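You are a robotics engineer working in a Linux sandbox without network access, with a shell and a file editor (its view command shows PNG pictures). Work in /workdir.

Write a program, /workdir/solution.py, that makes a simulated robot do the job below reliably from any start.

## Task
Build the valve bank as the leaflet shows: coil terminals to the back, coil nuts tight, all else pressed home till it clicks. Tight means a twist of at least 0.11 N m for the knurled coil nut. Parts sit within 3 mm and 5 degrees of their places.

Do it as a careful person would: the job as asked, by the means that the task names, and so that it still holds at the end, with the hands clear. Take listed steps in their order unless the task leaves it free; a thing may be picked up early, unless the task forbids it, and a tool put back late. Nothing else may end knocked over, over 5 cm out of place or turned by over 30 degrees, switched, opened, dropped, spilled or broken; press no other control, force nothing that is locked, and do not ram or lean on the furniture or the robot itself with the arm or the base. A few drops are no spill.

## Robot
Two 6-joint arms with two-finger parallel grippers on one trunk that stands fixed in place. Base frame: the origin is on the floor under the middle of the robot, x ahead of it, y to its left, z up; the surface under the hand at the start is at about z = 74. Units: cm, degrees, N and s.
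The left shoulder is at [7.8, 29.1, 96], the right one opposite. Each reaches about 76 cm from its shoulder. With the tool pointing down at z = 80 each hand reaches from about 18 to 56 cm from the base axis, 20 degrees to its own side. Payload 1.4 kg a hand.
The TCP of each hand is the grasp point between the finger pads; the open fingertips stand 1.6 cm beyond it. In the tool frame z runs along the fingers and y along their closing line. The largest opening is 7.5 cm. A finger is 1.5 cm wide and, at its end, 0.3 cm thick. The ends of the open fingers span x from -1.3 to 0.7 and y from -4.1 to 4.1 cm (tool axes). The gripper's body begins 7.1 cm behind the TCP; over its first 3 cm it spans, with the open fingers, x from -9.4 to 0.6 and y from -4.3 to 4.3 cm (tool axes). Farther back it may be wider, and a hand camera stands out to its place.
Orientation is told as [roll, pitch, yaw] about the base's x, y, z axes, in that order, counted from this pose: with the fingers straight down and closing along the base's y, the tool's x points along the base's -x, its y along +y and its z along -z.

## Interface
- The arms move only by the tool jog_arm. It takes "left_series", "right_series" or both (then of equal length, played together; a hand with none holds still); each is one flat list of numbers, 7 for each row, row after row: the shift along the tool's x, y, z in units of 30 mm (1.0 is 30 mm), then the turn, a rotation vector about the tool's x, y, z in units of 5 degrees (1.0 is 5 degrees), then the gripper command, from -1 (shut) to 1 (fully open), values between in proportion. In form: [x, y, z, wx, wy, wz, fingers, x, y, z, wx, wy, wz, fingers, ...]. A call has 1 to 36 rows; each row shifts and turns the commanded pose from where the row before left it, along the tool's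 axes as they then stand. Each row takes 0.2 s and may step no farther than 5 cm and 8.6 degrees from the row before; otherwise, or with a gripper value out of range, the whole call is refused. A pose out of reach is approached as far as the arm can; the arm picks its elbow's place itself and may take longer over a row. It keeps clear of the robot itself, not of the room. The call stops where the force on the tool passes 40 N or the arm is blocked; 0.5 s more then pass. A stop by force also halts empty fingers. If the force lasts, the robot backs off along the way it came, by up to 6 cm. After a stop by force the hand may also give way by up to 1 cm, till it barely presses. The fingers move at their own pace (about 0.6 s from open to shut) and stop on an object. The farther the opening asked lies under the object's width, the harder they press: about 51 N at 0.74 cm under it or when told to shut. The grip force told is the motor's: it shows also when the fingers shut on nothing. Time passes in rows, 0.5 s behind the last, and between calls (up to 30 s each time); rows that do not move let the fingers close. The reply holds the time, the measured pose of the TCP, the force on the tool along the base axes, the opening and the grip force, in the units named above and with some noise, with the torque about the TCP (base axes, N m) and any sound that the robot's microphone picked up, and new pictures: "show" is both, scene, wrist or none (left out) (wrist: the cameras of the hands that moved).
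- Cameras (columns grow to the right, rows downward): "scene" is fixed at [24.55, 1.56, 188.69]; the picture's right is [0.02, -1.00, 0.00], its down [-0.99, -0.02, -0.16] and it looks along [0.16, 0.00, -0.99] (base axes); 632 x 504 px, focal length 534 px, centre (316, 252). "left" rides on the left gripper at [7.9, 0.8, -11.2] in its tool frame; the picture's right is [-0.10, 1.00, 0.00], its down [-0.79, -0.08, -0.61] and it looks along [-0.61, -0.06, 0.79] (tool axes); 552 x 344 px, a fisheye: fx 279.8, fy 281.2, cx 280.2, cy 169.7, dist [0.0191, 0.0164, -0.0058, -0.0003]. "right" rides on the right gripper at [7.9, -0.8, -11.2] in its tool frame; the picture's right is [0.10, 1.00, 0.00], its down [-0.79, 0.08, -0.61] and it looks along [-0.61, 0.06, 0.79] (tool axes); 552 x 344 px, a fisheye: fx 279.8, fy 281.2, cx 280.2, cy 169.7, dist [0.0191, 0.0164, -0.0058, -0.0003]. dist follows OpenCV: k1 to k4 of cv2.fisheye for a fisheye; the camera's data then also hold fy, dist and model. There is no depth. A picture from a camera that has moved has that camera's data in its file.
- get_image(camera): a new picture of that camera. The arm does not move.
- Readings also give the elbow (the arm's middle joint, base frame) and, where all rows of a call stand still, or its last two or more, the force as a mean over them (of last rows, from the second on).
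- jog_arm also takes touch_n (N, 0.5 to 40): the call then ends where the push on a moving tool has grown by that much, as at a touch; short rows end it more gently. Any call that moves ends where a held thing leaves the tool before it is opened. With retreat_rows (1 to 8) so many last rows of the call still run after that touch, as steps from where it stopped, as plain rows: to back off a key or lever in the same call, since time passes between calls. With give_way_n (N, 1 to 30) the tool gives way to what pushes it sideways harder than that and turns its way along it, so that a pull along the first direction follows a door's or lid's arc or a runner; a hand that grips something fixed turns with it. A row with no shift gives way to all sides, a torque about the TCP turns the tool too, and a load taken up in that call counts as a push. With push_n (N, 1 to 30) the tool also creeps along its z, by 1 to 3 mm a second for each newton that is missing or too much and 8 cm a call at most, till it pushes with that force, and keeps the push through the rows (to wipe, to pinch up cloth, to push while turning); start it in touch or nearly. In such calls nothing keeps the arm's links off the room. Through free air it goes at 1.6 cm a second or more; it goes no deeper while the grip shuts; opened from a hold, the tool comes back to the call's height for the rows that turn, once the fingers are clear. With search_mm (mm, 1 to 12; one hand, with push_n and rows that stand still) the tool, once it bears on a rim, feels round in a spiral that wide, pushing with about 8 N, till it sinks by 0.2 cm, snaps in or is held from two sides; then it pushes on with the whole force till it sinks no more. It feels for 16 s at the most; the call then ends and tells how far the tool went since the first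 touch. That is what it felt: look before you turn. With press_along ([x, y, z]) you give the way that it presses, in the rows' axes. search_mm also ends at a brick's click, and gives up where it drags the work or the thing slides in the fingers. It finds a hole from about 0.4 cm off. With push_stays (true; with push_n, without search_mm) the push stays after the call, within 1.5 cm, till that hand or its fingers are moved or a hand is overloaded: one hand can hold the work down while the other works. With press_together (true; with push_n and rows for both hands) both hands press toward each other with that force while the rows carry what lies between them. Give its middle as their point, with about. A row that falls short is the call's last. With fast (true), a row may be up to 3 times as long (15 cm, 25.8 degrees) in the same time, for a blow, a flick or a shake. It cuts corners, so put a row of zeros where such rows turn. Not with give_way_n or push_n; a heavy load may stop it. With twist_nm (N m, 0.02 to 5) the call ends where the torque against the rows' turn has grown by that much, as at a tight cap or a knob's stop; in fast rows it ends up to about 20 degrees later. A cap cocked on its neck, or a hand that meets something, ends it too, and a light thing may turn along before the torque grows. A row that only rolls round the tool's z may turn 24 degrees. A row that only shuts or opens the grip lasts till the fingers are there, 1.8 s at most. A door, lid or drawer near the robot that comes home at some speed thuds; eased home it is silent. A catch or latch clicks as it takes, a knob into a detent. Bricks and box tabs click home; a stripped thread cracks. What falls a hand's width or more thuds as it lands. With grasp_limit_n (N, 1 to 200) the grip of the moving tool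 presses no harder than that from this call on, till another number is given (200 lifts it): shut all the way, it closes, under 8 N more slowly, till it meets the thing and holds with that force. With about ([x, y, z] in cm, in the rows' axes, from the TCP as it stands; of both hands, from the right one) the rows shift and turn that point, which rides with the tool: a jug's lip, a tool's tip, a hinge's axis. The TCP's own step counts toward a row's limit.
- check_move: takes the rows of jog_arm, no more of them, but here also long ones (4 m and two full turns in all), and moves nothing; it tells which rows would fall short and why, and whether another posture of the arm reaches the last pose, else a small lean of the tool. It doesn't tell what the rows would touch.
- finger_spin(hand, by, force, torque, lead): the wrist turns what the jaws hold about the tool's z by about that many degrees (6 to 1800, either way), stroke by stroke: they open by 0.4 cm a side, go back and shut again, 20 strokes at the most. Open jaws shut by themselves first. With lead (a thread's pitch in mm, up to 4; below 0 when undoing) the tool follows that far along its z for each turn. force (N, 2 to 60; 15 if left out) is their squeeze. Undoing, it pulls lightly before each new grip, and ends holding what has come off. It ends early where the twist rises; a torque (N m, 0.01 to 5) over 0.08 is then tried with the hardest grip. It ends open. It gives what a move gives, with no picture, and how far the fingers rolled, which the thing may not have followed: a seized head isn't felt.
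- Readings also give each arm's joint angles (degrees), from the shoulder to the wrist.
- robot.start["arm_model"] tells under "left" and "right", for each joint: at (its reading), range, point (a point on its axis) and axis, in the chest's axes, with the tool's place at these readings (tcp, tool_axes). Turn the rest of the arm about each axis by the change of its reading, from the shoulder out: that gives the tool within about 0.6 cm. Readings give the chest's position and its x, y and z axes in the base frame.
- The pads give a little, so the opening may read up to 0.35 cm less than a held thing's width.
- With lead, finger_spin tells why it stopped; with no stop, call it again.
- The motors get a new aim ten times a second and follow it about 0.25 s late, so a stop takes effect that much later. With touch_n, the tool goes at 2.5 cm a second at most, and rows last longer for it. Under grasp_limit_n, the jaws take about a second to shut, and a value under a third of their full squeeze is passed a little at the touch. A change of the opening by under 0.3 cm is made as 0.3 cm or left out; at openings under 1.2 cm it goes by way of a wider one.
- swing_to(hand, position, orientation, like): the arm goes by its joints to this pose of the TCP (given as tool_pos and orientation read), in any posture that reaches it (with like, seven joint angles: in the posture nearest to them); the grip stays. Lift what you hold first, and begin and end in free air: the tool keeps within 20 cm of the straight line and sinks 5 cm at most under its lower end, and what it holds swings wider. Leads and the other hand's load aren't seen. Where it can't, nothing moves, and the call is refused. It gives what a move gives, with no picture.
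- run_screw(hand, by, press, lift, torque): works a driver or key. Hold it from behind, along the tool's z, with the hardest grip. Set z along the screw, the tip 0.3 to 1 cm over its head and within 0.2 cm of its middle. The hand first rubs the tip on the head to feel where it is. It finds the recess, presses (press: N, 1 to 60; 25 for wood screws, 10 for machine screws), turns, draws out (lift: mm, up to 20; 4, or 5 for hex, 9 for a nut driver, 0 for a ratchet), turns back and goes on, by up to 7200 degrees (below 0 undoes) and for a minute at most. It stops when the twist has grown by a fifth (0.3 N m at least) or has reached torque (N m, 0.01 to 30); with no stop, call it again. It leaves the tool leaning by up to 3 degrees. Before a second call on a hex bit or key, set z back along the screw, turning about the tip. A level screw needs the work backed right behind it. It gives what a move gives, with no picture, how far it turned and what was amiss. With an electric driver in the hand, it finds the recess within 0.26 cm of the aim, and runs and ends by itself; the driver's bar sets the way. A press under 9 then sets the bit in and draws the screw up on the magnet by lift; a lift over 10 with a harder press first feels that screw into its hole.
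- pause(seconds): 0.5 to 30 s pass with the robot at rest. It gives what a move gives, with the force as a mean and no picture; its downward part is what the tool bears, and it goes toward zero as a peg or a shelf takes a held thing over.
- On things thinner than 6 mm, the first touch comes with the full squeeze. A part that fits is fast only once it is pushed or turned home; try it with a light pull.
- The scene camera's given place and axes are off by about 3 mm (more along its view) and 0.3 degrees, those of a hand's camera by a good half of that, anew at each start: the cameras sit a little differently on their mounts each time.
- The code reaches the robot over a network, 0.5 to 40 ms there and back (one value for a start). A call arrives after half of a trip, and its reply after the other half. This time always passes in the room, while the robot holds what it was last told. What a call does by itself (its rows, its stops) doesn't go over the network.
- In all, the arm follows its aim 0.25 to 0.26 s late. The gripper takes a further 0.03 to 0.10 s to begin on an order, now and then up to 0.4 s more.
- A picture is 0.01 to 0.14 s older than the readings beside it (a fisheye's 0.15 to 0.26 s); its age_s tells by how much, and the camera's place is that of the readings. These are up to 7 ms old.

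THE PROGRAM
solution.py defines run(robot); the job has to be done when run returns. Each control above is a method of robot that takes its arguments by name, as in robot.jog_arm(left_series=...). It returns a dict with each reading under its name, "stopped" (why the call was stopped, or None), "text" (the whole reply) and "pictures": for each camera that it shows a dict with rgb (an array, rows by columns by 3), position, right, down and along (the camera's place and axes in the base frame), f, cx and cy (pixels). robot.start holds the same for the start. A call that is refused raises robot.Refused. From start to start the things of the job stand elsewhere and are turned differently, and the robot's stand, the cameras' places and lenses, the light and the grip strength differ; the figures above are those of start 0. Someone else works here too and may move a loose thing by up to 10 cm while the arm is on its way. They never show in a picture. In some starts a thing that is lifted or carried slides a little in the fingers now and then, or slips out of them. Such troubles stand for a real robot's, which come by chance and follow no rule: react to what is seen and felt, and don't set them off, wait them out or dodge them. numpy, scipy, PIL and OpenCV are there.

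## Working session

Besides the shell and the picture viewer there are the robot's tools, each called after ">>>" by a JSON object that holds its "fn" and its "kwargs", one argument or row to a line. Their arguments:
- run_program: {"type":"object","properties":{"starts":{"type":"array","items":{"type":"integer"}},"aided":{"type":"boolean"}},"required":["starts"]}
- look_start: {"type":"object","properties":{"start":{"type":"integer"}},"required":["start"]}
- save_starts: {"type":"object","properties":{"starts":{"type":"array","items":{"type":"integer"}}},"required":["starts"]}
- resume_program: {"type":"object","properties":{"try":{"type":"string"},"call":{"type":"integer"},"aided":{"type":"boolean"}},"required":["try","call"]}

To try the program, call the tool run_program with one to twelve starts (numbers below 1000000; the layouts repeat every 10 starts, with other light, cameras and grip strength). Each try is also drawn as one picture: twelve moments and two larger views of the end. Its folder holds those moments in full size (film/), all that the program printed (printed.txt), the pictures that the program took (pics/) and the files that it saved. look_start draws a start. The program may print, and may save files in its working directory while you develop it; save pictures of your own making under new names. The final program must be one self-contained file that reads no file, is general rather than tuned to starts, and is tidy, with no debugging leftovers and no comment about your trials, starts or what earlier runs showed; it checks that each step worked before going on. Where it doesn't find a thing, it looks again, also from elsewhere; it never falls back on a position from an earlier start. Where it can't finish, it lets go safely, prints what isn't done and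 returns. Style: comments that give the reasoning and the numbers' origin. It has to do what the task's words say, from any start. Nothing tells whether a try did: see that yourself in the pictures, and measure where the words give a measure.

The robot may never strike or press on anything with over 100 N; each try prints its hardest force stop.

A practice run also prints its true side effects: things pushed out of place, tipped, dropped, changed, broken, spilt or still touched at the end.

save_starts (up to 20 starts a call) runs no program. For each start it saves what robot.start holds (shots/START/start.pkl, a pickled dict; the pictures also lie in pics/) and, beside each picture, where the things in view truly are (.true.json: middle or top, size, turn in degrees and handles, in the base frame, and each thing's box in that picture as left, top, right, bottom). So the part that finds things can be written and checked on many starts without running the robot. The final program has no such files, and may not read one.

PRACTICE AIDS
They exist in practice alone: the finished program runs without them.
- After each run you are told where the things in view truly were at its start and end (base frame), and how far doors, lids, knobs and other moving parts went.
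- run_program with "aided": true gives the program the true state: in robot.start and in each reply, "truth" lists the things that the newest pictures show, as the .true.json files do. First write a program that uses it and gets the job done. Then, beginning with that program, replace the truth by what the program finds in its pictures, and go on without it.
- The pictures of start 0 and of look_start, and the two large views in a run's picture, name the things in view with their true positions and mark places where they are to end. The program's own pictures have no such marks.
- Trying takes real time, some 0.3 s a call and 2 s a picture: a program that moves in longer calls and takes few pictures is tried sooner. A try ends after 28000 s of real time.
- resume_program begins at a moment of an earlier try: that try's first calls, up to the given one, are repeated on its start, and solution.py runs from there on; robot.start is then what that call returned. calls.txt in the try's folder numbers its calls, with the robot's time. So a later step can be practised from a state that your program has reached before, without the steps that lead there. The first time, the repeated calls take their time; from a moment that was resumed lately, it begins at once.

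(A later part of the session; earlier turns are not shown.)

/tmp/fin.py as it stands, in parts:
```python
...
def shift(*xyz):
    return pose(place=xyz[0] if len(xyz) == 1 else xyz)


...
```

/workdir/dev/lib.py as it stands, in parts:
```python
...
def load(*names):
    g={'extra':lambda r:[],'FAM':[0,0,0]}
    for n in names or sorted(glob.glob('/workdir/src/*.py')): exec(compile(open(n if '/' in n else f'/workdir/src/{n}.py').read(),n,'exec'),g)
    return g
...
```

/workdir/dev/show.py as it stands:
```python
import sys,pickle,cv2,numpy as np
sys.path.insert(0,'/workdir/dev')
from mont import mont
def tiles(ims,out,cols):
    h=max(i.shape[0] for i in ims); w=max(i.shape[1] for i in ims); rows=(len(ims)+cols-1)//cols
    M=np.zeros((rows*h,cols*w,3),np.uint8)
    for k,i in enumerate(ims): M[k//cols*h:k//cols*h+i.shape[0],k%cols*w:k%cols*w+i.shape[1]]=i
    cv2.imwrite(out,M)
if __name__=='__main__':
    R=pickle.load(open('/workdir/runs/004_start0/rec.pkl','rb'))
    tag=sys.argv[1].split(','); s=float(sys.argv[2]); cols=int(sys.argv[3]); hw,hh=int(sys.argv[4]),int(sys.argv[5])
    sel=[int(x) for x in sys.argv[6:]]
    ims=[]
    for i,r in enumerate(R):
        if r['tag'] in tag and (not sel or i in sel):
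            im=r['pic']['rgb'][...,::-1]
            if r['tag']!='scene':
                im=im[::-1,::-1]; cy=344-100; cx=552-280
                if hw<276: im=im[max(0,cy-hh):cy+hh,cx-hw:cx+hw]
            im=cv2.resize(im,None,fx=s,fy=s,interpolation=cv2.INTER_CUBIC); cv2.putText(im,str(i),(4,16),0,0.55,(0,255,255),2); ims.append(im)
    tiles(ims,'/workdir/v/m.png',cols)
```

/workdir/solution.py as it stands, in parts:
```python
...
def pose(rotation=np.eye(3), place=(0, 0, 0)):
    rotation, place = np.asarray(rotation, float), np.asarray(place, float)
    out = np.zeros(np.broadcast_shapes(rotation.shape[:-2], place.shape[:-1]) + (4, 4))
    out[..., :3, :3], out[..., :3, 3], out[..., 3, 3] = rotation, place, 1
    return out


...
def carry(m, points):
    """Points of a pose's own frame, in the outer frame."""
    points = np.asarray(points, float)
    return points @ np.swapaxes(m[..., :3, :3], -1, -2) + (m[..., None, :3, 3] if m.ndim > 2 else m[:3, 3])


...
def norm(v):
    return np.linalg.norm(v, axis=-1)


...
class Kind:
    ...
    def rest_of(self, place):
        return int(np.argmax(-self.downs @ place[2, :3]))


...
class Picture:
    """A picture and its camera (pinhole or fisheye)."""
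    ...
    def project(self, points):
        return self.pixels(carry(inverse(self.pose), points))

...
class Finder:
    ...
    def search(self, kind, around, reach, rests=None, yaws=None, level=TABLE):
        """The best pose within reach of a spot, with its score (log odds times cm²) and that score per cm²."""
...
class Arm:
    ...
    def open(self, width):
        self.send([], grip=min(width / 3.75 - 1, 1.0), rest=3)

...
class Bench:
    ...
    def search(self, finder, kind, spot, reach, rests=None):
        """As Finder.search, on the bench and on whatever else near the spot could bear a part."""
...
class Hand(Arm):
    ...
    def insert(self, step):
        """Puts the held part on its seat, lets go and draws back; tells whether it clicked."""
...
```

```bash
cd /workdir; cat > dev/m1.py <<'EOF'
# stock map vs layout
import sys,pickle,glob,re
import numpy as np
sys.path.insert(0,'/workdir')
import solution as S
for d in sorted(glob.glob('/workdir/runs/'+sys.argv[1]+'*')):
    n=int(re.search(r'start(\d+)',d).group(1))
    try: m=pickle.load(open(d+'/map.pkl','rb'))
    except Exception as e: print(d,'no map'); continue
    lay=pickle.load(open(f'/workdir/dev/lay{n%10}.pkl','rb'))
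    if len(sys.argv)>2: print(lay[:2]); break
    K={k.name:k for k in vars(S).values() if isinstance(k,S.Kind)}
    for k in S.VALVES: K[k.name]=k
    mid=lambda nm,p:S.carry(p,K[nm].solid.middle)
    out=[]
    used=set()
    for nm,p in lay:
        if nm not in K or K[nm] not in S.GRIPS: continue
        c=[(np.linalg.norm((mid(a,q)-mid(nm,p))[:2]),i) for i,(a,q) in enumerate(m) if a==nm]
        e,i=min(c,default=(99,-1))
        if e>1.5: out.append(f'MISSING {nm} {mid(nm,p).round(1)}')
        else:
            used.add(i)
            if K[nm].rest_of(p)!=K[nm].rest_of(m[i][1]): out.append(f'rest {nm} {K[nm].rest_of(p)}->{K[nm].rest_of(m[i][1])}')
    for i,(a,q) in enumerate(m):
        if i not in used and K[a] in S.GRIPS: out.append(f'FALSE {a} {mid(a,q).round(1)}')
    print(n,out)
EOF
python3 dev/m1.py 033_; for s in 23 28 34 35 48 49; do echo "--- $s"; grep -E "confirm|hunted|SNAG" runs/033_start$s/log.txt | grep -v "look " | cut -c1-150; grep -c hunt runs/033_start$s/log.txt; done
```

```text
13 []
16 ['MISSING plate [60.6 29.8 74.9]', 'MISSING coil [66.7 22.6 75.3]', 'MISSING coil [56.8 23.  75.3]', 'FALSE plate [61.  31.3 74.9]', 'FALSE coil [57.1 24.5 75.3]', 'FALSE coil [67.1 24.2 75.3]']
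23 ['MISSING yellow valve [33.1 -8.8 75.1]', 'MISSING silencer [ 27.4 -32.6  74.9]', 'MISSING nipple [ 71.4 -27.   74.8]', 'MISSING nut [ 35.8 -21.3  74.6]', 'MISSING nut [ 46.5 -35.4  74.6]', 'MISSING nut [ 68.8 -33.5  74.6]', 'MISSING stopper [ 35.6 -35.6  74.6]', 'MISSING stopper [ 65.  -18.3  74.6]', 'FALSE yellow valve [ 33.1 -10.3  75.1]', 'FALSE silencer [ 27.4 -34.1  74.9]', 'FALSE nipple [ 71.5 -28.6  74.9]', 'FALSE stopper [ 35.6 -37.5  74.6]', 'FALSE stopper [ 65.  -19.9  74.6]', 'FALSE nut [ 50.2 -51.9  74.6]', 'FALSE nut [ 46.7 -37.2  74.6]', 'FALSE nut [ 35.8 -23.   74.6]']
28 ['MISSING gauge [ 57.9 -33.4  76.1]', 'MISSING nut [ 38.7 -18.2  74.6]', 'MISSING nut [ 70.3 -55.9  74.6]', 'MISSING nut [ 39.3 -64.1  74.6]', 'FALSE gauge [ 77.2 -41.   75.5]', 'FALSE nut [45.5 24.8 74.6]', 'FALSE nut [43.8 21.1 74.6]', 'FALSE nut [43.4 18.9 75. ]']
34 ['MISSING green valve [33.4 33.1 75.1]', 'MISSING orange valve [66.1 38.6 75.1]', 'MISSING coil [66.3 23.7 75.3]', 'MISSING coil [53.9 24.4 75.3]', 'MISSING coil [50.8 17.7 75.3]', 'MISSING coil [44.9 42.6 75.3]', 'MISSING nut [ 39.1 -17.3  74.6]', 'MISSING stopper [ 60.9 -53.4  74.6]', 'FALSE green valve [33.3 34.8 75.1]', 'FALSE orange valve [66.  40.3 75.1]', 'FALSE coil [66.2 25.3 75.3]', 'FALSE coil [53.8 26.1 75.3]', 'FALSE coil [50.6 19.2 75.3]', 'FALSE coil [44.8 44.3 75.3]', 'FALSE stopper [ 60.3 -51.8  74.6]', 'FALSE nut [ 39.  -15.7  75. ]']
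35 ['MISSING green valve [58.2 44.2 75.1]', 'MISSING gauge [59.9 -0.4 76.1]', 'MISSING coil [60.8 22.  75.3]', 'MISSING coil [51.4 21.4 75.3]', 'MISSING silencer [ 52.7 -54.   74.9]', 'MISSING nut [ 63.6 -41.6  74.6]', 'MISSING nut [ 63.7 -36.5  74.6]', 'MISSING nut [ 57.5 -29.3  74.6]', 'MISSING stopper [ 57.5 -17.5  74.6]', 'FALSE green valve [56.7 44.4 75.1]', 'FALSE gauge [58.4 -0.2 76.1]', 'FALSE coil [59.2 22.2 75.3]', 'FALSE coil [50.  21.6 75.3]', 'FALSE silencer [ 51.2 -53.5  74.9]', 'FALSE stopper [ 56.1 -17.2  74.6]', 'FALSE nut [ 62.1 -41.3  74.6]', 'FALSE nut [ 62.2 -36.2  74.6]', 'FALSE nut [ 55.9 -29.   74.6]']
48 []
49 ['MISSING yellow valve [ 62.9 -18.8  75.1]', 'MISSING gauge [ 37.1 -58.1  76.1]', 'MISSING silencer [ 42.6 -33.   74.9]', 'MISSING silencer [ 39.6 -38.2  74.9]', 'MISSING nipple [ 36.6 -23.9  74.8]', 'MISSING nut [ 61.7 -27.8  74.6]', 'MISSING nut [ 34.9 -32.9  74.6]', 'MISSING nut [ 48.2 -69.6  74.6]', 'MISSING nut [ 42.5 -50.1  74.6]', 'FALSE yellow valve [ 61.7 -17.8  75.1]', 'FALSE silencer [ 38.4 -37.2  74.9]', 'FALSE nipple [ 35.4 -22.9  74.9]', 'FALSE nut [ 36.2 -59.4  74.6]', 'FALSE nut [ 33.9 -31.8  74.6]', 'FALSE nut [ 41.5 -48.8  74.6]', 'FALSE nut [ 41.1 -30.6  74.6]', 'FALSE silencer [ 41.1 -32.4  74.9]', 'FALSE gauge [ 38.5 -59.1  75.9]']
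--- 23
   confirm silencer [ 27.38 -34.15  74.88] True
   confirm silencer [76.37 25.5  74.88] False
== hunted silencer [ 49.29 -21.43  74.88] 0 0.63
   confirm gauge [81.92 23.87 75.95] False
== hunted gauge [ 50.27 -49.98  74.  ] 0 0.76
20
--- 28
   confirm coil [ 59.64 -30.88  75.99] False
== hunted coil [43.73 21.15 73.97] 0 0.82
   confirm silencer [ 37.7  -23.42  74.88] True
   confirm blue valve [63.53 20.69 75.1 ] True
   confirm green valve [45.57 34.58 75.1 ] True
== hunted orange valve [31.74 27.68 75.1 ] 1 0.77
20
--- 34
   confirm nut [61.52 -2.66 75.  ] False
== hunted nut [ 39.51 -15.35  75.  ] 1 0.71
   confirm silencer [ 81.02 -29.03  74.88] False
   confirm silencer [ 78.38 -29.57  74.88] False
== hunted silencer [58.97 -3.59 74.88] 0 0.59
== hunted silencer [ 33.11 -32.    74.88] 0 0.61
   confirm blue valve [44.75 25.68 77.  ] True
   confirm green valve [33.25 34.83 75.1 ] True
== hunted yellow valve [30.59 10.16 75.1 ] 1 0.89
48
--- 35
   confirm plate [32.1  11.56 74.9 ] True
   confirm blue valve [35.82 23.08 77.  ] True
   confirm green valve [56.73 44.4  75.1 ] True
   confirm yellow valve [35.26 -2.11 75.1 ] True
0
--- 48
   confirm coil [ 58.64 -33.53  75.99] False
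== hunted coil [44.2  21.57 73.97] 0 0.89
   confirm silencer [ 39.06 -56.39  74.88] True
   confirm nipple [ 33.09 -56.44  74.87] True
   confirm gauge [81.11 -1.51 75.95] False
== hunted gauge [ 57.99 -32.86  74.  ] 0 0.85
   confirm green valve [45.49 35.09 75.1 ] True
== hunted orange valve [31.62 28.65 75.1 ] 1 0.78
27
--- 49
   confirm silencer [77.28 -2.58 74.88] False
== hunted silencer [ 40.18 -34.69  74.88] 0 0.45
   confirm gauge [80.85 -3.28 75.95] False
== hunted gauge [ 40.01 -60.55  75.95] 2 0.46
13
```

```bash
cd /workdir; python3 - <<'EOF'
import re
s=open('dev/m1.py').read()
s=s.replace("    out=[]\n","    out=[]\n    ds=[min((mid(a,q)-mid(nm,p) for a,q in m if a==nm),key=np.linalg.norm) for nm,p in lay if nm in K and K[nm] in S.GRIPS and any(a==nm for a,q in m)]\n    off=np.median(ds,axis=0); off[2]=0; lay=[(nm,S.shift(off)@p) for nm,p in lay]; out.append(off[:2].round(1))\n")
open('dev/m1.py','w').write(s)
EOF
python3 dev/m1.py 033_; cat dev/zoom.py; grep -E "found|survey" runs/033_start28/log.txt | cut -c1-100 | head -40
```

```text
13 [array([ 0.3, -0.5])]
16 [array([0.3, 1.2])]
23 [array([-0. , -1.4]), 'MISSING nut [ 68.8 -34.9  74.6]', 'FALSE nut [ 50.2 -51.9  74.6]']
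28 [array([0. , 0.1]), 'MISSING gauge [ 57.9 -33.3  76.1]', 'MISSING nut [ 38.7 -18.1  74.6]', 'MISSING nut [ 70.3 -55.8  74.6]', 'MISSING nut [ 39.3 -64.   74.6]', 'FALSE gauge [ 77.2 -41.   75.5]', 'FALSE nut [45.5 24.8 74.6]', 'FALSE nut [43.8 21.1 74.6]', 'FALSE nut [43.4 18.9 75. ]']
34 [array([-0.2,  1.4]), 'rest nut 0->1']
35 [array([-1.5,  0.2])]
48 [array([0.1, 0.5])]
49 [array([-1.1,  0.8]), 'MISSING gauge [ 36.1 -57.3  76.1]', 'MISSING nut [ 60.7 -27.   74.6]', 'MISSING nut [ 47.2 -68.8  74.6]', 'FALSE nut [ 36.2 -59.4  74.6]', 'FALSE nut [ 41.1 -30.6  74.6]', 'FALSE gauge [ 38.5 -59.1  75.9]']
# zoom.py scale cols RUN:idx[:cx:cy] ... ; crop 110x110 px round the fingertips
import sys,pickle,cv2,numpy as np,glob
sys.path.insert(0,'/workdir/dev')
from show import tiles
s=float(sys.argv[1]); cols=int(sys.argv[2]); ims=[]; C={}; plain='plain' in sys.argv
for x in sys.argv[3:]:
    if x=='plain': continue
    run,i,*c=x.split(':'); cx,cy,h=(list(map(int,c))+[282,140,65][len(c):])
    if run not in C: C[run]=pickle.load(open(glob.glob('/workdir/runs/'+run+'*')[0]+'/rec.pkl','rb'))
    r=C[run][int(i)]; rgb=cv2.imdecode(np.frombuffer(r['pic']['rgb'],np.uint8),1)
    im=cv2.resize(np.ascontiguousarray(rgb[...,::-1]),None,fx=s,fy=s,interpolation=cv2.INTER_CUBIC)
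    im=(255*(im/255.)**0.7).astype(np.uint8)
    for f in [] if plain else r['fits']:
        for p,g in zip(f['pixels'],f['matched']):
            u,v=np.rint((p+.5)*s-.5).astype(int); im[v-1:v+1,u-1:u+1]=(0,255,0) if g>0.3 else (255,0,255)
    im=np.ascontiguousarray(im[int((cy-h)*s):int((cy+h)*s),int((cx-h)*s):int((cx+h)*s)][::-1,::-1])
    cv2.putText(im,f"{x} {r['tag']}",(4,14),0,0.45,(0,255,255),1); ims.append(im)
tiles(ims,'/workdir/v/m.png',cols)
    look 0 survey
   found rack [ 53.61 -49.93  75.  ] 2.36 0
   found yellow valve [30.39 -7.27 75.1 ] 2.49 1
   found gauge [ 77.24 -41.    75.51] 2.27 1
   found plate [68.47  6.74 74.89] 2.82 0
   found coil [61.25 11.85 75.27] 2.44 0
   found coil [57.35  6.98 75.27] 2.41 0
   found coil [49.51 13.25 75.27] 2.42 0
   found coil [ 59.75 -30.97  75.99] 1.77 4
   found silencer [ 38.88 -56.7   74.88] 2.3 0
   found silencer [ 37.68 -23.43  74.88] 1.88 0
   found nipple [ 32.97 -56.73  74.87] 2.42 0
   found stopper [ 63.52 -55.58  74.63] 2.4 0
   found stopper [ 54.93 -63.38  74.63] 2.3 0
   found nut [45.46 24.72 74.61] 4.62 0
   found nut [43.78 21.1  74.61] 4.36 0
   found nut [43.37 18.9  75.  ] 2.73 1
   found nut [ 39.76 -28.53  74.61] 2.5 0
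   found blue valve [63.65 20.82 75.1 ] 1.2 1
   found green valve [44.41 36.19 77.  ] 1.07 0
```

```bash
cd /workdir; cat > dev/sc.py <<'EOF'
# sc.py RUN_startN [idx]: first survey picture, enlarged, with map marks
import sys,pickle,cv2,numpy as np,glob
sys.path.insert(0,'/workdir')
import solution as S
ims=[]
for run in sys.argv[1:]:
    d=glob.glob('/workdir/runs/'+run)[0]
    r=[x for x in pickle.load(open(d+'/rec.pkl','rb')) if x['tag']=='survey'][0]
    rgb=cv2.imdecode(np.frombuffer(r['pic']['rgb'],np.uint8),1)
    P=S.Picture({**r['pic'],'rgb':rgb})
    c=P.project(np.array([[x,y,74.] for x in (20,85) for y in (-70,55)]))
    x0,y0=np.maximum(c.min(0),0).astype(int); x1,y1=np.minimum(c.max(0),[632,504]).astype(int)
    s=1400/(x1-x0)
    im=cv2.resize(np.ascontiguousarray(rgb[y0:y1,x0:x1,::-1]),None,fx=s,fy=s,interpolation=cv2.INTER_CUBIC)
    print(run,P.pose[:3,3],P.pose[:3,2])
    ims.append(im[:, :1398])
cv2.imwrite('/workdir/v/m.png',np.vstack(ims))
EOF
python3 dev/sc.py 033_start28 033_start49
```

```text
033_start28 [  -7.87 -133.26  130.1 ] [ 0.43  0.83 -0.37]
033_start49 [  7.1   92.86 172.09] [ 0.32 -0.68 -0.66]
```

View /workdir/v/m.png

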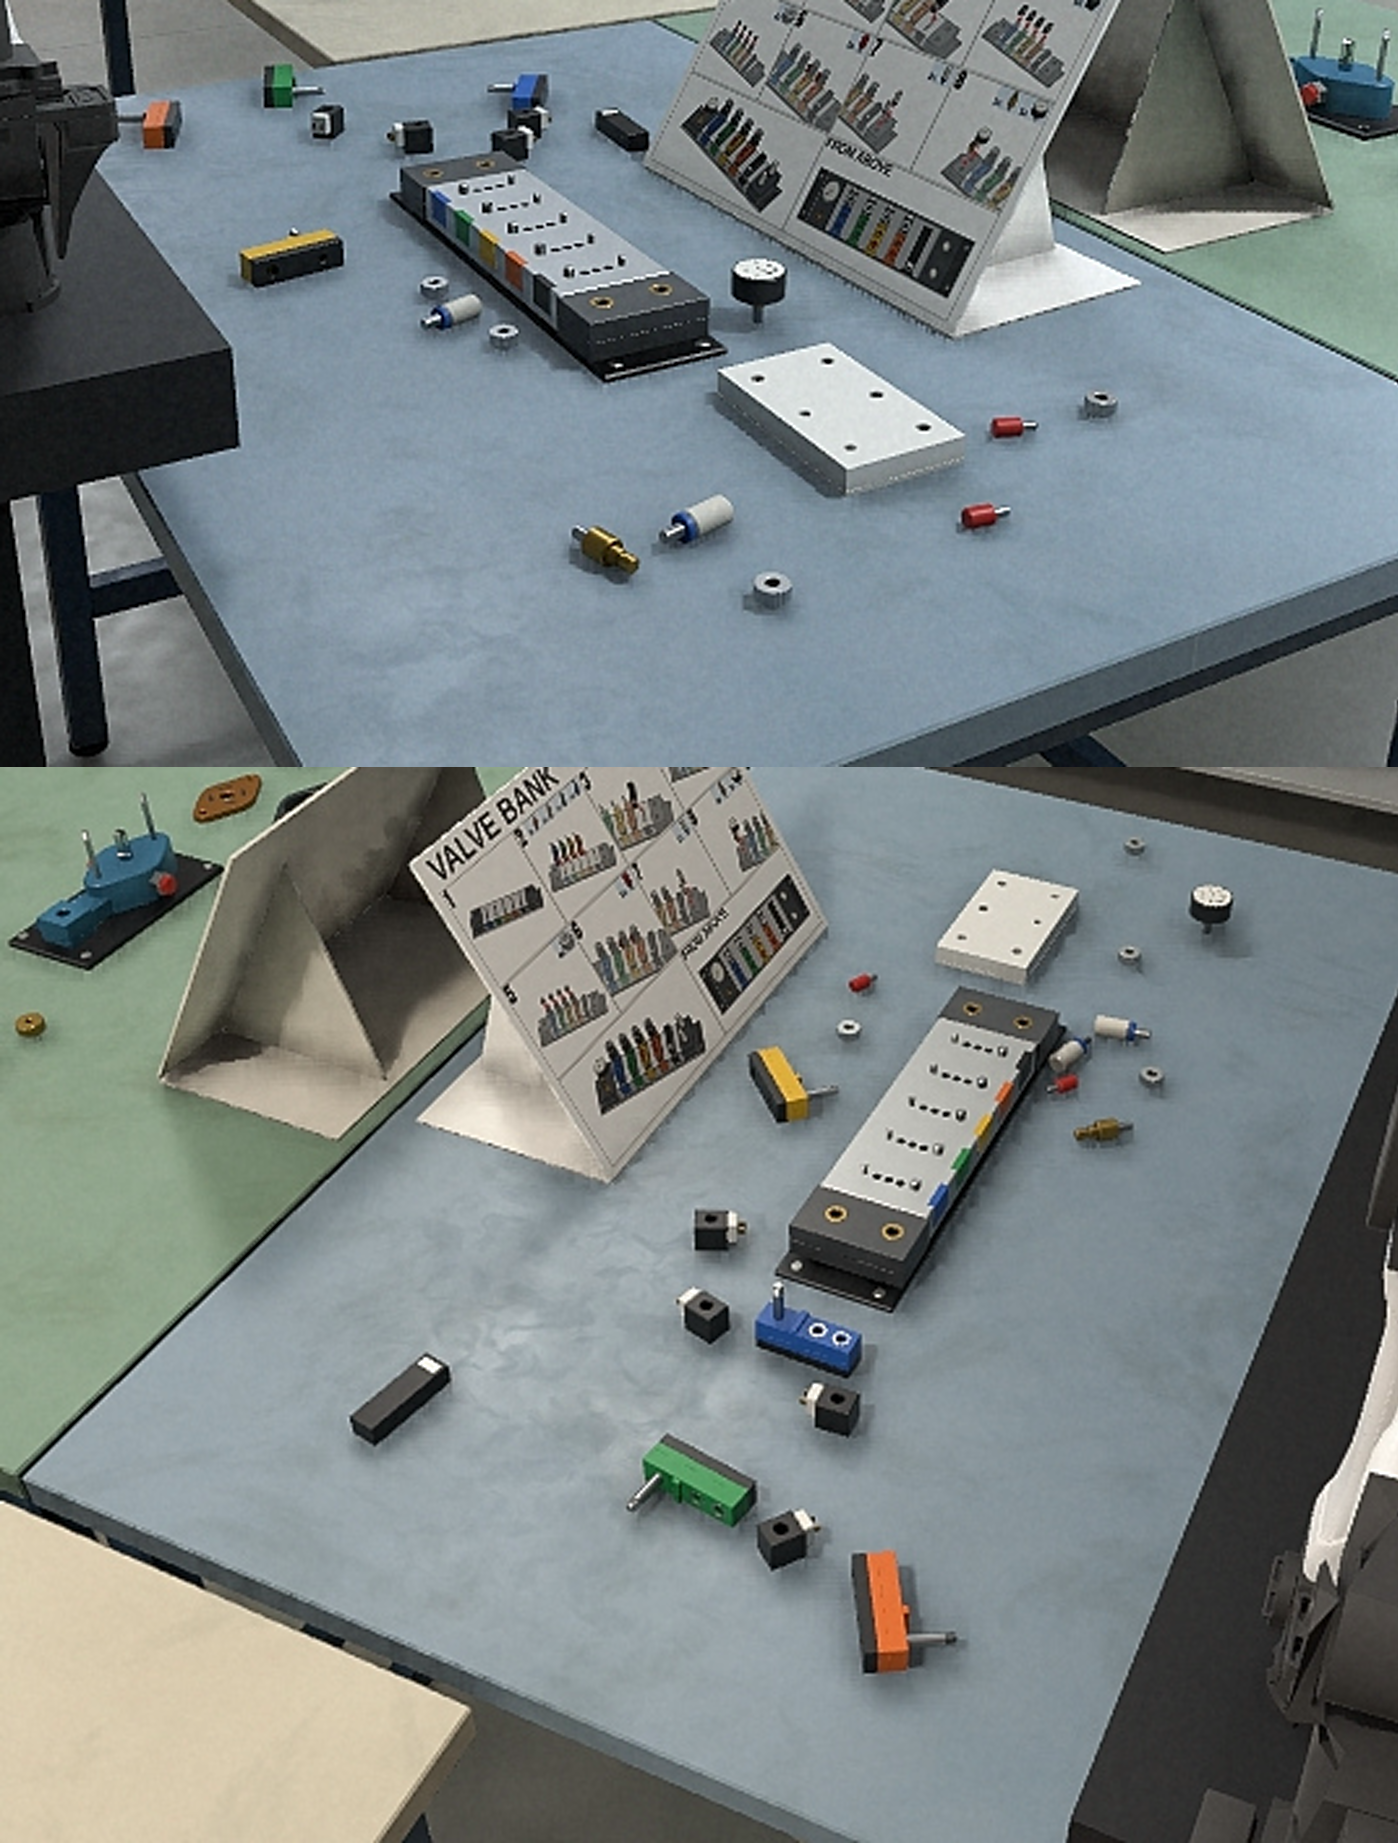

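```bash
cd /workdir; cat src/a_head.py src/b_shape.py
```

```text
"""Builds the valve bank of the leaflet with two soft arms and their hand cameras."""
import contextlib
import functools
import itertools

import cv2
import numpy as np
from scipy import fft, ndimage
from scipy.spatial import ConvexHull
from scipy.spatial.transform import Rotation

TABLE = 74.0                      # cm, the bench top (task sheet)
EX, EY, EZ = np.eye(3)


# ---------------------------------------------------------------- poses
# A pose is a 4 x 4 matrix in cm; angles are in degrees. Most helpers take stacks of them.

def turn(vector):
    vector = np.asarray(vector, float)
    flat = Rotation.from_rotvec(np.radians(vector.reshape(-1, 3))).as_matrix()
    return flat.reshape(vector.shape[:-1] + (3, 3))


def turn_of(matrix):
    return np.degrees(Rotation.from_matrix(matrix[..., :3, :3]).as_rotvec())


def pose(rotation=np.eye(3), place=(0, 0, 0)):
    rotation, place = np.asarray(rotation, float), np.asarray(place, float)
    out = np.zeros(np.broadcast_shapes(rotation.shape[:-2], place.shape[:-1]) + (4, 4))
    out[..., :3, :3], out[..., :3, 3], out[..., 3, 3] = rotation, place, 1
    return out


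def shift(*xyz):
    return pose(place=xyz[0] if len(xyz) == 1 else xyz)


def spin(axis, angle):
    return pose(turn(np.multiply.outer(angle, axis)))


def inverse(m):
    back = np.swapaxes(m[..., :3, :3], -1, -2)
    return pose(back, -(back @ m[..., :3, 3:])[..., 0])


def carry(m, points):
    """Points of a pose's own frame, in the outer frame."""
    points = np.asarray(points, float)
    return points @ np.swapaxes(m[..., :3, :3], -1, -2) + (m[..., None, :3, 3] if m.ndim > 2 else m[:3, 3])


def gap(a, b):
    """Shift and turn, in the outer axes, that lead from pose a to pose b."""
    return np.r_[b[:3, 3] - a[:3, 3], turn_of(b[:3, :3] @ a[:3, :3].T)]


def moved(m, step):
    """The pose after such a shift and turn."""
    return pose(turn(step[3:]) @ m[:3, :3], m[:3, 3] + step[:3])


def unit(v):
    return v / np.maximum(np.linalg.norm(v, axis=-1, keepdims=True), 1e-9)


def norm(v):
    return np.linalg.norm(v, axis=-1)


class Snag(Exception):
    """A step did not work out; the caller looks again and tries anew."""



# ---------------------------------------------------------------- shapes
# Typical RGB of each material beside the bench's, and how much its log brightness varies with light and gloss.
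PAINTS = {"bench": (149, 165, 177, 0.2), "black": (52, 53, 54, 0.42), "hole": (28, 28, 28, 0.65),
          "grey": (92, 93, 94, 0.3), "white": (220, 219, 215, 0.25), "cream": (188, 185, 176, 0.33),
          "steel": (150, 151, 152, 0.48), "brass": (132, 111, 58, 0.42), "blue": (60, 95, 162, 0.28),
          "green": (68, 148, 93, 0.28), "yellow": (228, 186, 66, 0.24), "orange": (220, 122, 76, 0.26),
          "red": (160, 55, 52, 0.28), "paper": (172, 171, 168, 0.15)}
PAINT = {name: k for k, name in enumerate(PAINTS)}
COLOUR = np.log(np.array([p[:3] for p in PAINTS.values()], np.float32) + 25)
SIDES = [(0, 1, 2), (4, 6, 5), (0, 4, 1), (2, 3, 6), (0, 2, 4), (1, 5, 3)]
RIMS = np.array([(a, a | bit) for a in range(8) for bit in (1, 2, 4) if not a & bit])


def wedge(paint, *levels):
    """A six-sided block between two rectangles, each given as (x range, y range, z)."""
    return paint, np.array([(x, y, z) for xs, ys, z in levels for y in sorted(ys) for x in sorted(xs)], float)


def box(paint, xs, ys, zs):
    return wedge(paint, (xs, ys, zs[0]), (xs, ys, zs[1]))


def peg(paint, radius, zs, x=0.0, y=0.0):
    return paint, np.array([x, y, radius, *zs], float)


def both(half):
    return -half, half


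class Solid:
    """A rigid shape of blocks and upright cylinders."""

    def __init__(self, *pieces):
        blocks, pegs = [[p for p in pieces if p[1].ndim == n] for n in (2, 1)]
        self.paints = np.array([PAINT[p[0]] for p in blocks + pegs])
        self.corners = np.array([p[1] for p in blocks]).reshape(-1, 8, 3)
        self.pegs = np.array([p[1] for p in pegs]).reshape(-1, 5)
        a, b, c = np.moveaxis(self.corners[:, SIDES], 2, 0)
        self.normals = unit(np.cross(c - a, b - a)).reshape(-1, 3)
        self.offsets = (self.normals * a.reshape(-1, 3)).sum(axis=1)
        self.points = np.vstack([self.outline(np.array([99.0, 0, 0]), 0.25)[0], self.corners.reshape(-1, 3)])
        self.middle = (self.points.min(axis=0) + self.points.max(axis=0)) / 2
        self.radius = norm(self.points - self.middle).max() + 0.05

    def cast(self, eyes, rays):
        """Distance to each ray's first hit (inf for none), the paint there and a number for the face."""
        eyes, rays = np.atleast_2d(eyes), np.where(np.abs(rays) < 1e-7, 1e-7, rays)
        rate = (rays @ self.normals.T).reshape(len(rays), -1, 6) + 1e-12
        reach = (self.offsets - eyes @ self.normals.T).reshape(len(eyes), -1, 6) / rate
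        entry = np.where(rate < 0, reach, -np.inf)
        near, face, far = entry.max(axis=2), entry.argmax(axis=2), np.where(rate > 0, reach, np.inf).min(axis=2)
        off, flat = eyes[:, None, :2] - self.pegs[:, :2], (rays[:, :2] ** 2).sum(axis=1)[:, None]
        along = off[..., 0] * rays[:, :1] + off[..., 1] * rays[:, 1:2]
        square = along ** 2 - flat * ((off ** 2).sum(axis=2) - self.pegs[:, 2] ** 2)
        root = np.sqrt(np.maximum(square, 0))
        low, high = [(self.pegs[:, k] - eyes[:, 2:]) / rays[:, 2:] for k in (3, 4)]
        mantle, lid = np.where(square > 0, (-along - root) / flat, np.inf), np.minimum(low, high)
        near, face = np.hstack([near, np.maximum(mantle, lid)]), np.hstack([face, mantle > lid])
        far = np.hstack([far, np.minimum((root - along) / flat, np.maximum(low, high))])
        near[(near > far) | (near < 0)] = np.inf
        piece, ray = near.argmin(axis=1), np.arange(len(rays))
        return near[ray, piece], self.paints[piece], face[ray, piece]

    def outline(self, eye, step):
        """Points and directions along all edges, and along the cylinders' contours as seen from the eye."""
        ends, points, ways = [self.corners[:, RIMS].reshape(-1, 2, 3)], [], []
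        for x, y, radius, low, high in self.pegs:
            angle = np.linspace(0, 2 * np.pi, max(8, int(2 * np.pi * radius / step)), endpoint=False) + 0.1
            ring = np.column_stack([np.cos(angle), np.sin(angle), 0 * angle])
            for z in (low, high) if high - low > 0.05 else (high,):
                points.append(ring * radius + [x, y, z])
                ways.append(np.cross(EZ, ring))
            spread = np.arccos(radius / max(np.hypot(eye[0] - x, eye[1] - y), radius))
            angles = np.arctan2(eye[1] - y, eye[0] - x) + np.array([spread, -spread])
            ends.append([[(x + radius * np.cos(a), y + radius * np.sin(a), z) for z in (low, high)] for a in angles])
        ends = np.vstack(ends)
        span = ends[:, 1] - ends[:, 0]
        counts = np.where(norm(span) < 0.12, 0, np.maximum(norm(span) // step, 1)).astype(int)
        line = np.repeat(np.arange(len(ends)), counts)
        share = (np.arange(len(line)) - (np.cumsum(counts) - counts)[line] + 0.5) / counts[line]
        return np.vstack(points + [ends[line, 0] + span[line] * share[:, None]]), np.vstack(ways + [unit(span[line])])


def trace(things, eye, rays):
    """As Solid.cast, for a list of (solid, pose) and rays from one eye; the bench lies behind it all."""
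    best, paints, faces = np.full(len(rays), np.inf), np.zeros(len(rays), int), np.full(len(rays), -1)
    for solid, place in things:
        to = carry(place, solid.middle) - eye
        close = np.flatnonzero(to @ to - (rays @ to) ** 2 < solid.radius ** 2)
        for some in np.array_split(close, len(close) // 4000 + 1) if len(close) else []:
            far, paint, face = solid.cast(carry(inverse(place), eye), rays[some] @ place[:3, :3])
            wins = far < best[some]
            best[some[wins]], paints[some[wins]], faces[some[wins]] = far[wins], paint[wins], face[wins]
    return best, paints, faces


# All sizes were measured by fitting these shapes to close-up pictures. Each frame is that of the finished
# bank: x to the back, y to the left, z up from the thing's underside.
DECK, PIN = 3.6, 0.8                                         # the manifold's top and its pins
END_PORTS = [(2.41, -14.78), (-2.35, -14.78), (2.04, 14.98), (-2.72, 14.98)]      # right and left, back and front
BODY, TUBE, TIP, FRONT_PORT = 2.8, 2.4, 6.0, -2.7            # a valve's top, its tube's place and tip, its port
COIL, NUT = 2.6, 1.2                                         # heights
COLOURS = ["blue", "green", "yellow", "orange", "black"]     # the stations from the left, as the leaflet shows
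STATIONS = [9.6, 4.8, 0.0, -4.8, -9.6]


def manifold_shape():
    pieces = [box("white", both(4.54), both(12.32), (0.6, DECK)), box("black", both(5.01), both(19.93), (0.1, 0.6))]
    for side in (1, -1):
        pieces.append(box("grey", both(4.73), (side * 12.32, side * 17.54), (0.6, DECK + 0.02)))
        pieces += [peg("steel", 0.5, (0.6, 0.75), x, side * 18.8) for x in both(3.8)]
    for port in END_PORTS:
        pieces += [peg("brass", 0.82, (DECK, DECK + 0.03), *port), peg("hole", 0.5, (DECK, DECK + 0.035), *port)]
    for paint, y in zip(COLOURS, STATIONS):
        pieces += [peg("black", 0.34, (DECK, DECK + 0.01), x - 0.05, y) for x in (-1, 0, 1)]
        pieces += [peg("steel", 0.4, (DECK, DECK + PIN), -2.34, y), peg("steel", 0.25, (DECK, DECK + 0.66), 2.05, y),
                   box(paint, (-4.55, -3.95), (y - 1.4, y + 1.4), (DECK - 2.21, DECK + 0.01))]
    return Solid(*pieces)


def valve_shape(paint):
    ports = [peg(ring, radius, (BODY, BODY + rise), x) for x in (FRONT_PORT, -0.8)
             for ring, radius, rise in (("white", 0.67, 0.01), ("hole", 0.39, 0.02))]
    return Solid(box("black", both(3.8), both(1.1), (0, 0.9)), box(paint, both(3.8), both(1.1), (0.9, BODY)),
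                 box(paint, (0.47, 1.0), both(1.08), (BODY, 3.1)), peg("steel", 0.39, (BODY, 5.3), TUBE),
                 peg("steel", 0.36, (5.3, TIP), TUBE), *ports)


def turned_shape(*steps):
    """A stack of cylinders, each given as paint, radius and the height of its top."""
    return Solid(*[peg(paint, radius, (low, high)) for (paint, radius, high), low in zip(steps, [0] + [s[2] for s in steps])])


def finger_shape(width):
    """The two wedge fingers at an opening, in the tool's frame."""
    # Place along z, the far edge's x, and the thickness; the camera's side is flat, at x = 0.63.
    levels = [(-6.3, -6.0, 2.4), (-5.11, -4.87, 2.3), (-1.1, -2.52, 0.67), (1.46, -0.63, 0.245)]
    return Solid(*[wedge("black", *[((x, 0.63), (side * width / 2, side * (width / 2 + thick)), z) for z, x, thick in pair])
                   for side in (1, -1) for pair in zip(levels, levels[1:])])


RAIL = Solid(box("black", (-9.4, 1.2), both(5.0), (-12.0, -6.3)))
LIMB = Solid(peg("black", 8.0, both(7.0)))              # a string of these covers an arm in the scene camera's picture


class Kind:
    """A kind of thing: its shape, its most telling paint, and its poses at rest with its middle over the origin.

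    downs are the ways, in its own frame, that may point down; the first few (usual) are the common ones.
    """

    def __init__(self, name, paint, solid, downs=(-EZ,), usual=1, round_=False):
        self.name, self.paint, self.solid, self.usual, self.round = name, paint, solid, usual, round_
        self.bold = solid.radius > 3.5          # big and plain, so that its outline and colour show clearly
        self.downs, self.rests, self.bulk = unit(np.array(downs, float)), [], ConvexHull(solid.points).volume
        for down in self.downs:
            axis = np.cross(EZ, down) if abs(down[2]) < 0.999 else EX
            rest = spin(unit(axis), np.degrees(np.arccos(-down[2])))
            middle, low = carry(rest, solid.middle), carry(rest, solid.points)[:, 2].min()
            self.rests.append(shift(-middle[0], -middle[1], -low) @ rest)

    def rest_of(self, place):
        return int(np.argmax(-self.downs @ place[2, :3]))


PLATFORM = Kind("platform", "black", Solid(box("black", (-9.0, 16.3), both(44.0), (TABLE, 85.5))))     # the robot's own
MANIFOLD = Kind("manifold", "white", manifold_shape())
RACK = Kind("rack", "white", Solid(box("white", both(4.35), both(7.5), (0, 2.0)),
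                                   *[peg("grey", 0.4, (2.0, 2.01), x, y) for x in both(2.68) for y in (-5.25, 0, 5.25)]))
LEAFLET = Kind("leaflet", "paper", Solid(wedge("paper", ((0, 0.4), both(20.8), 0), ((15.0, 15.4), both(20.8), 26.2))))
VALVES = [Kind(c + " valve", c, valve_shape(c), [-EZ, EY, -EY, EX, -EX, (-3.2, 0, 5.85)], 3) for c in COLOURS[:4]]
PLATE = Kind("plate", "black", Solid(box("black", both(3.8), both(1.1), (0, 1.78)),
                                     box("white", (-3.45, -2.62), both(0.81), (1.78, 1.79))), [-EZ, EY, -EY, EZ, EX, -EX])
COIL_KIND = Kind("coil", "black", Solid(box("black", both(1.3), both(1.07), (0.03, 2.55)), peg("hole", 0.47, (2.55, 2.56)),
                                        peg("hole", 0.47, (0.02, 0.03)), box("white", (1.3, 2.08), both(0.76), (0.8, 2.54)),
                                        *[box("brass", (2.08, 2.68), (y - 0.05, y + 0.05), (1.35, 1.87)) for y in both(0.4)]),
                 [-EZ, EY, -EY, EZ, -EX])
NUT_KIND = Kind("nut", "hole", Solid(peg("steel", 0.7, (0, 0.25)), peg("steel", 1.0, (0.25, NUT)),
                                     peg("hole", 0.41, (-0.01, NUT + 0.01))), [-EZ, EX, EZ], round_=True)
STOPPER = Kind("stopper", "red", turned_shape(("steel", 0.25, 1.02), ("red", 0.635, 2.8)), [EX, EZ], round_=True)
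# These turn a nut or a stopper over on the spot, so that its collar or stem is on the other side.
OVER = {NUT_KIND: shift(0, 0, NUT) @ spin(EX, 180), STOPPER: shift(0, 0, 1.02 + 2.8) @ spin(EX, 180)}
SILENCER = Kind("silencer", "cream", turned_shape(("steel", 0.39, 1.4), ("blue", 0.88, 1.9), ("cream", 0.88, 4.96)),
                [EX, EZ], round_=True)
NIPPLE = Kind("nipple", "brass", turned_shape(("steel", 0.39, 1.4), ("brass", 0.87, 3.2), ("brass", 0.52, 3.85),
                                              ("brass", 0.36, 4.28), ("brass", 0.48, 5.02)), [EX], round_=True)
GAUGE = Kind("gauge", "white", turned_shape(("steel", 0.39, 1.25), ("brass", 0.65, 2.25), ("black", 1.95, 4.17), ("white", 1.78, 4.18)),
             [-EZ, (2.25, 0, -1.56), EX, EZ], 2, round_=True)
```

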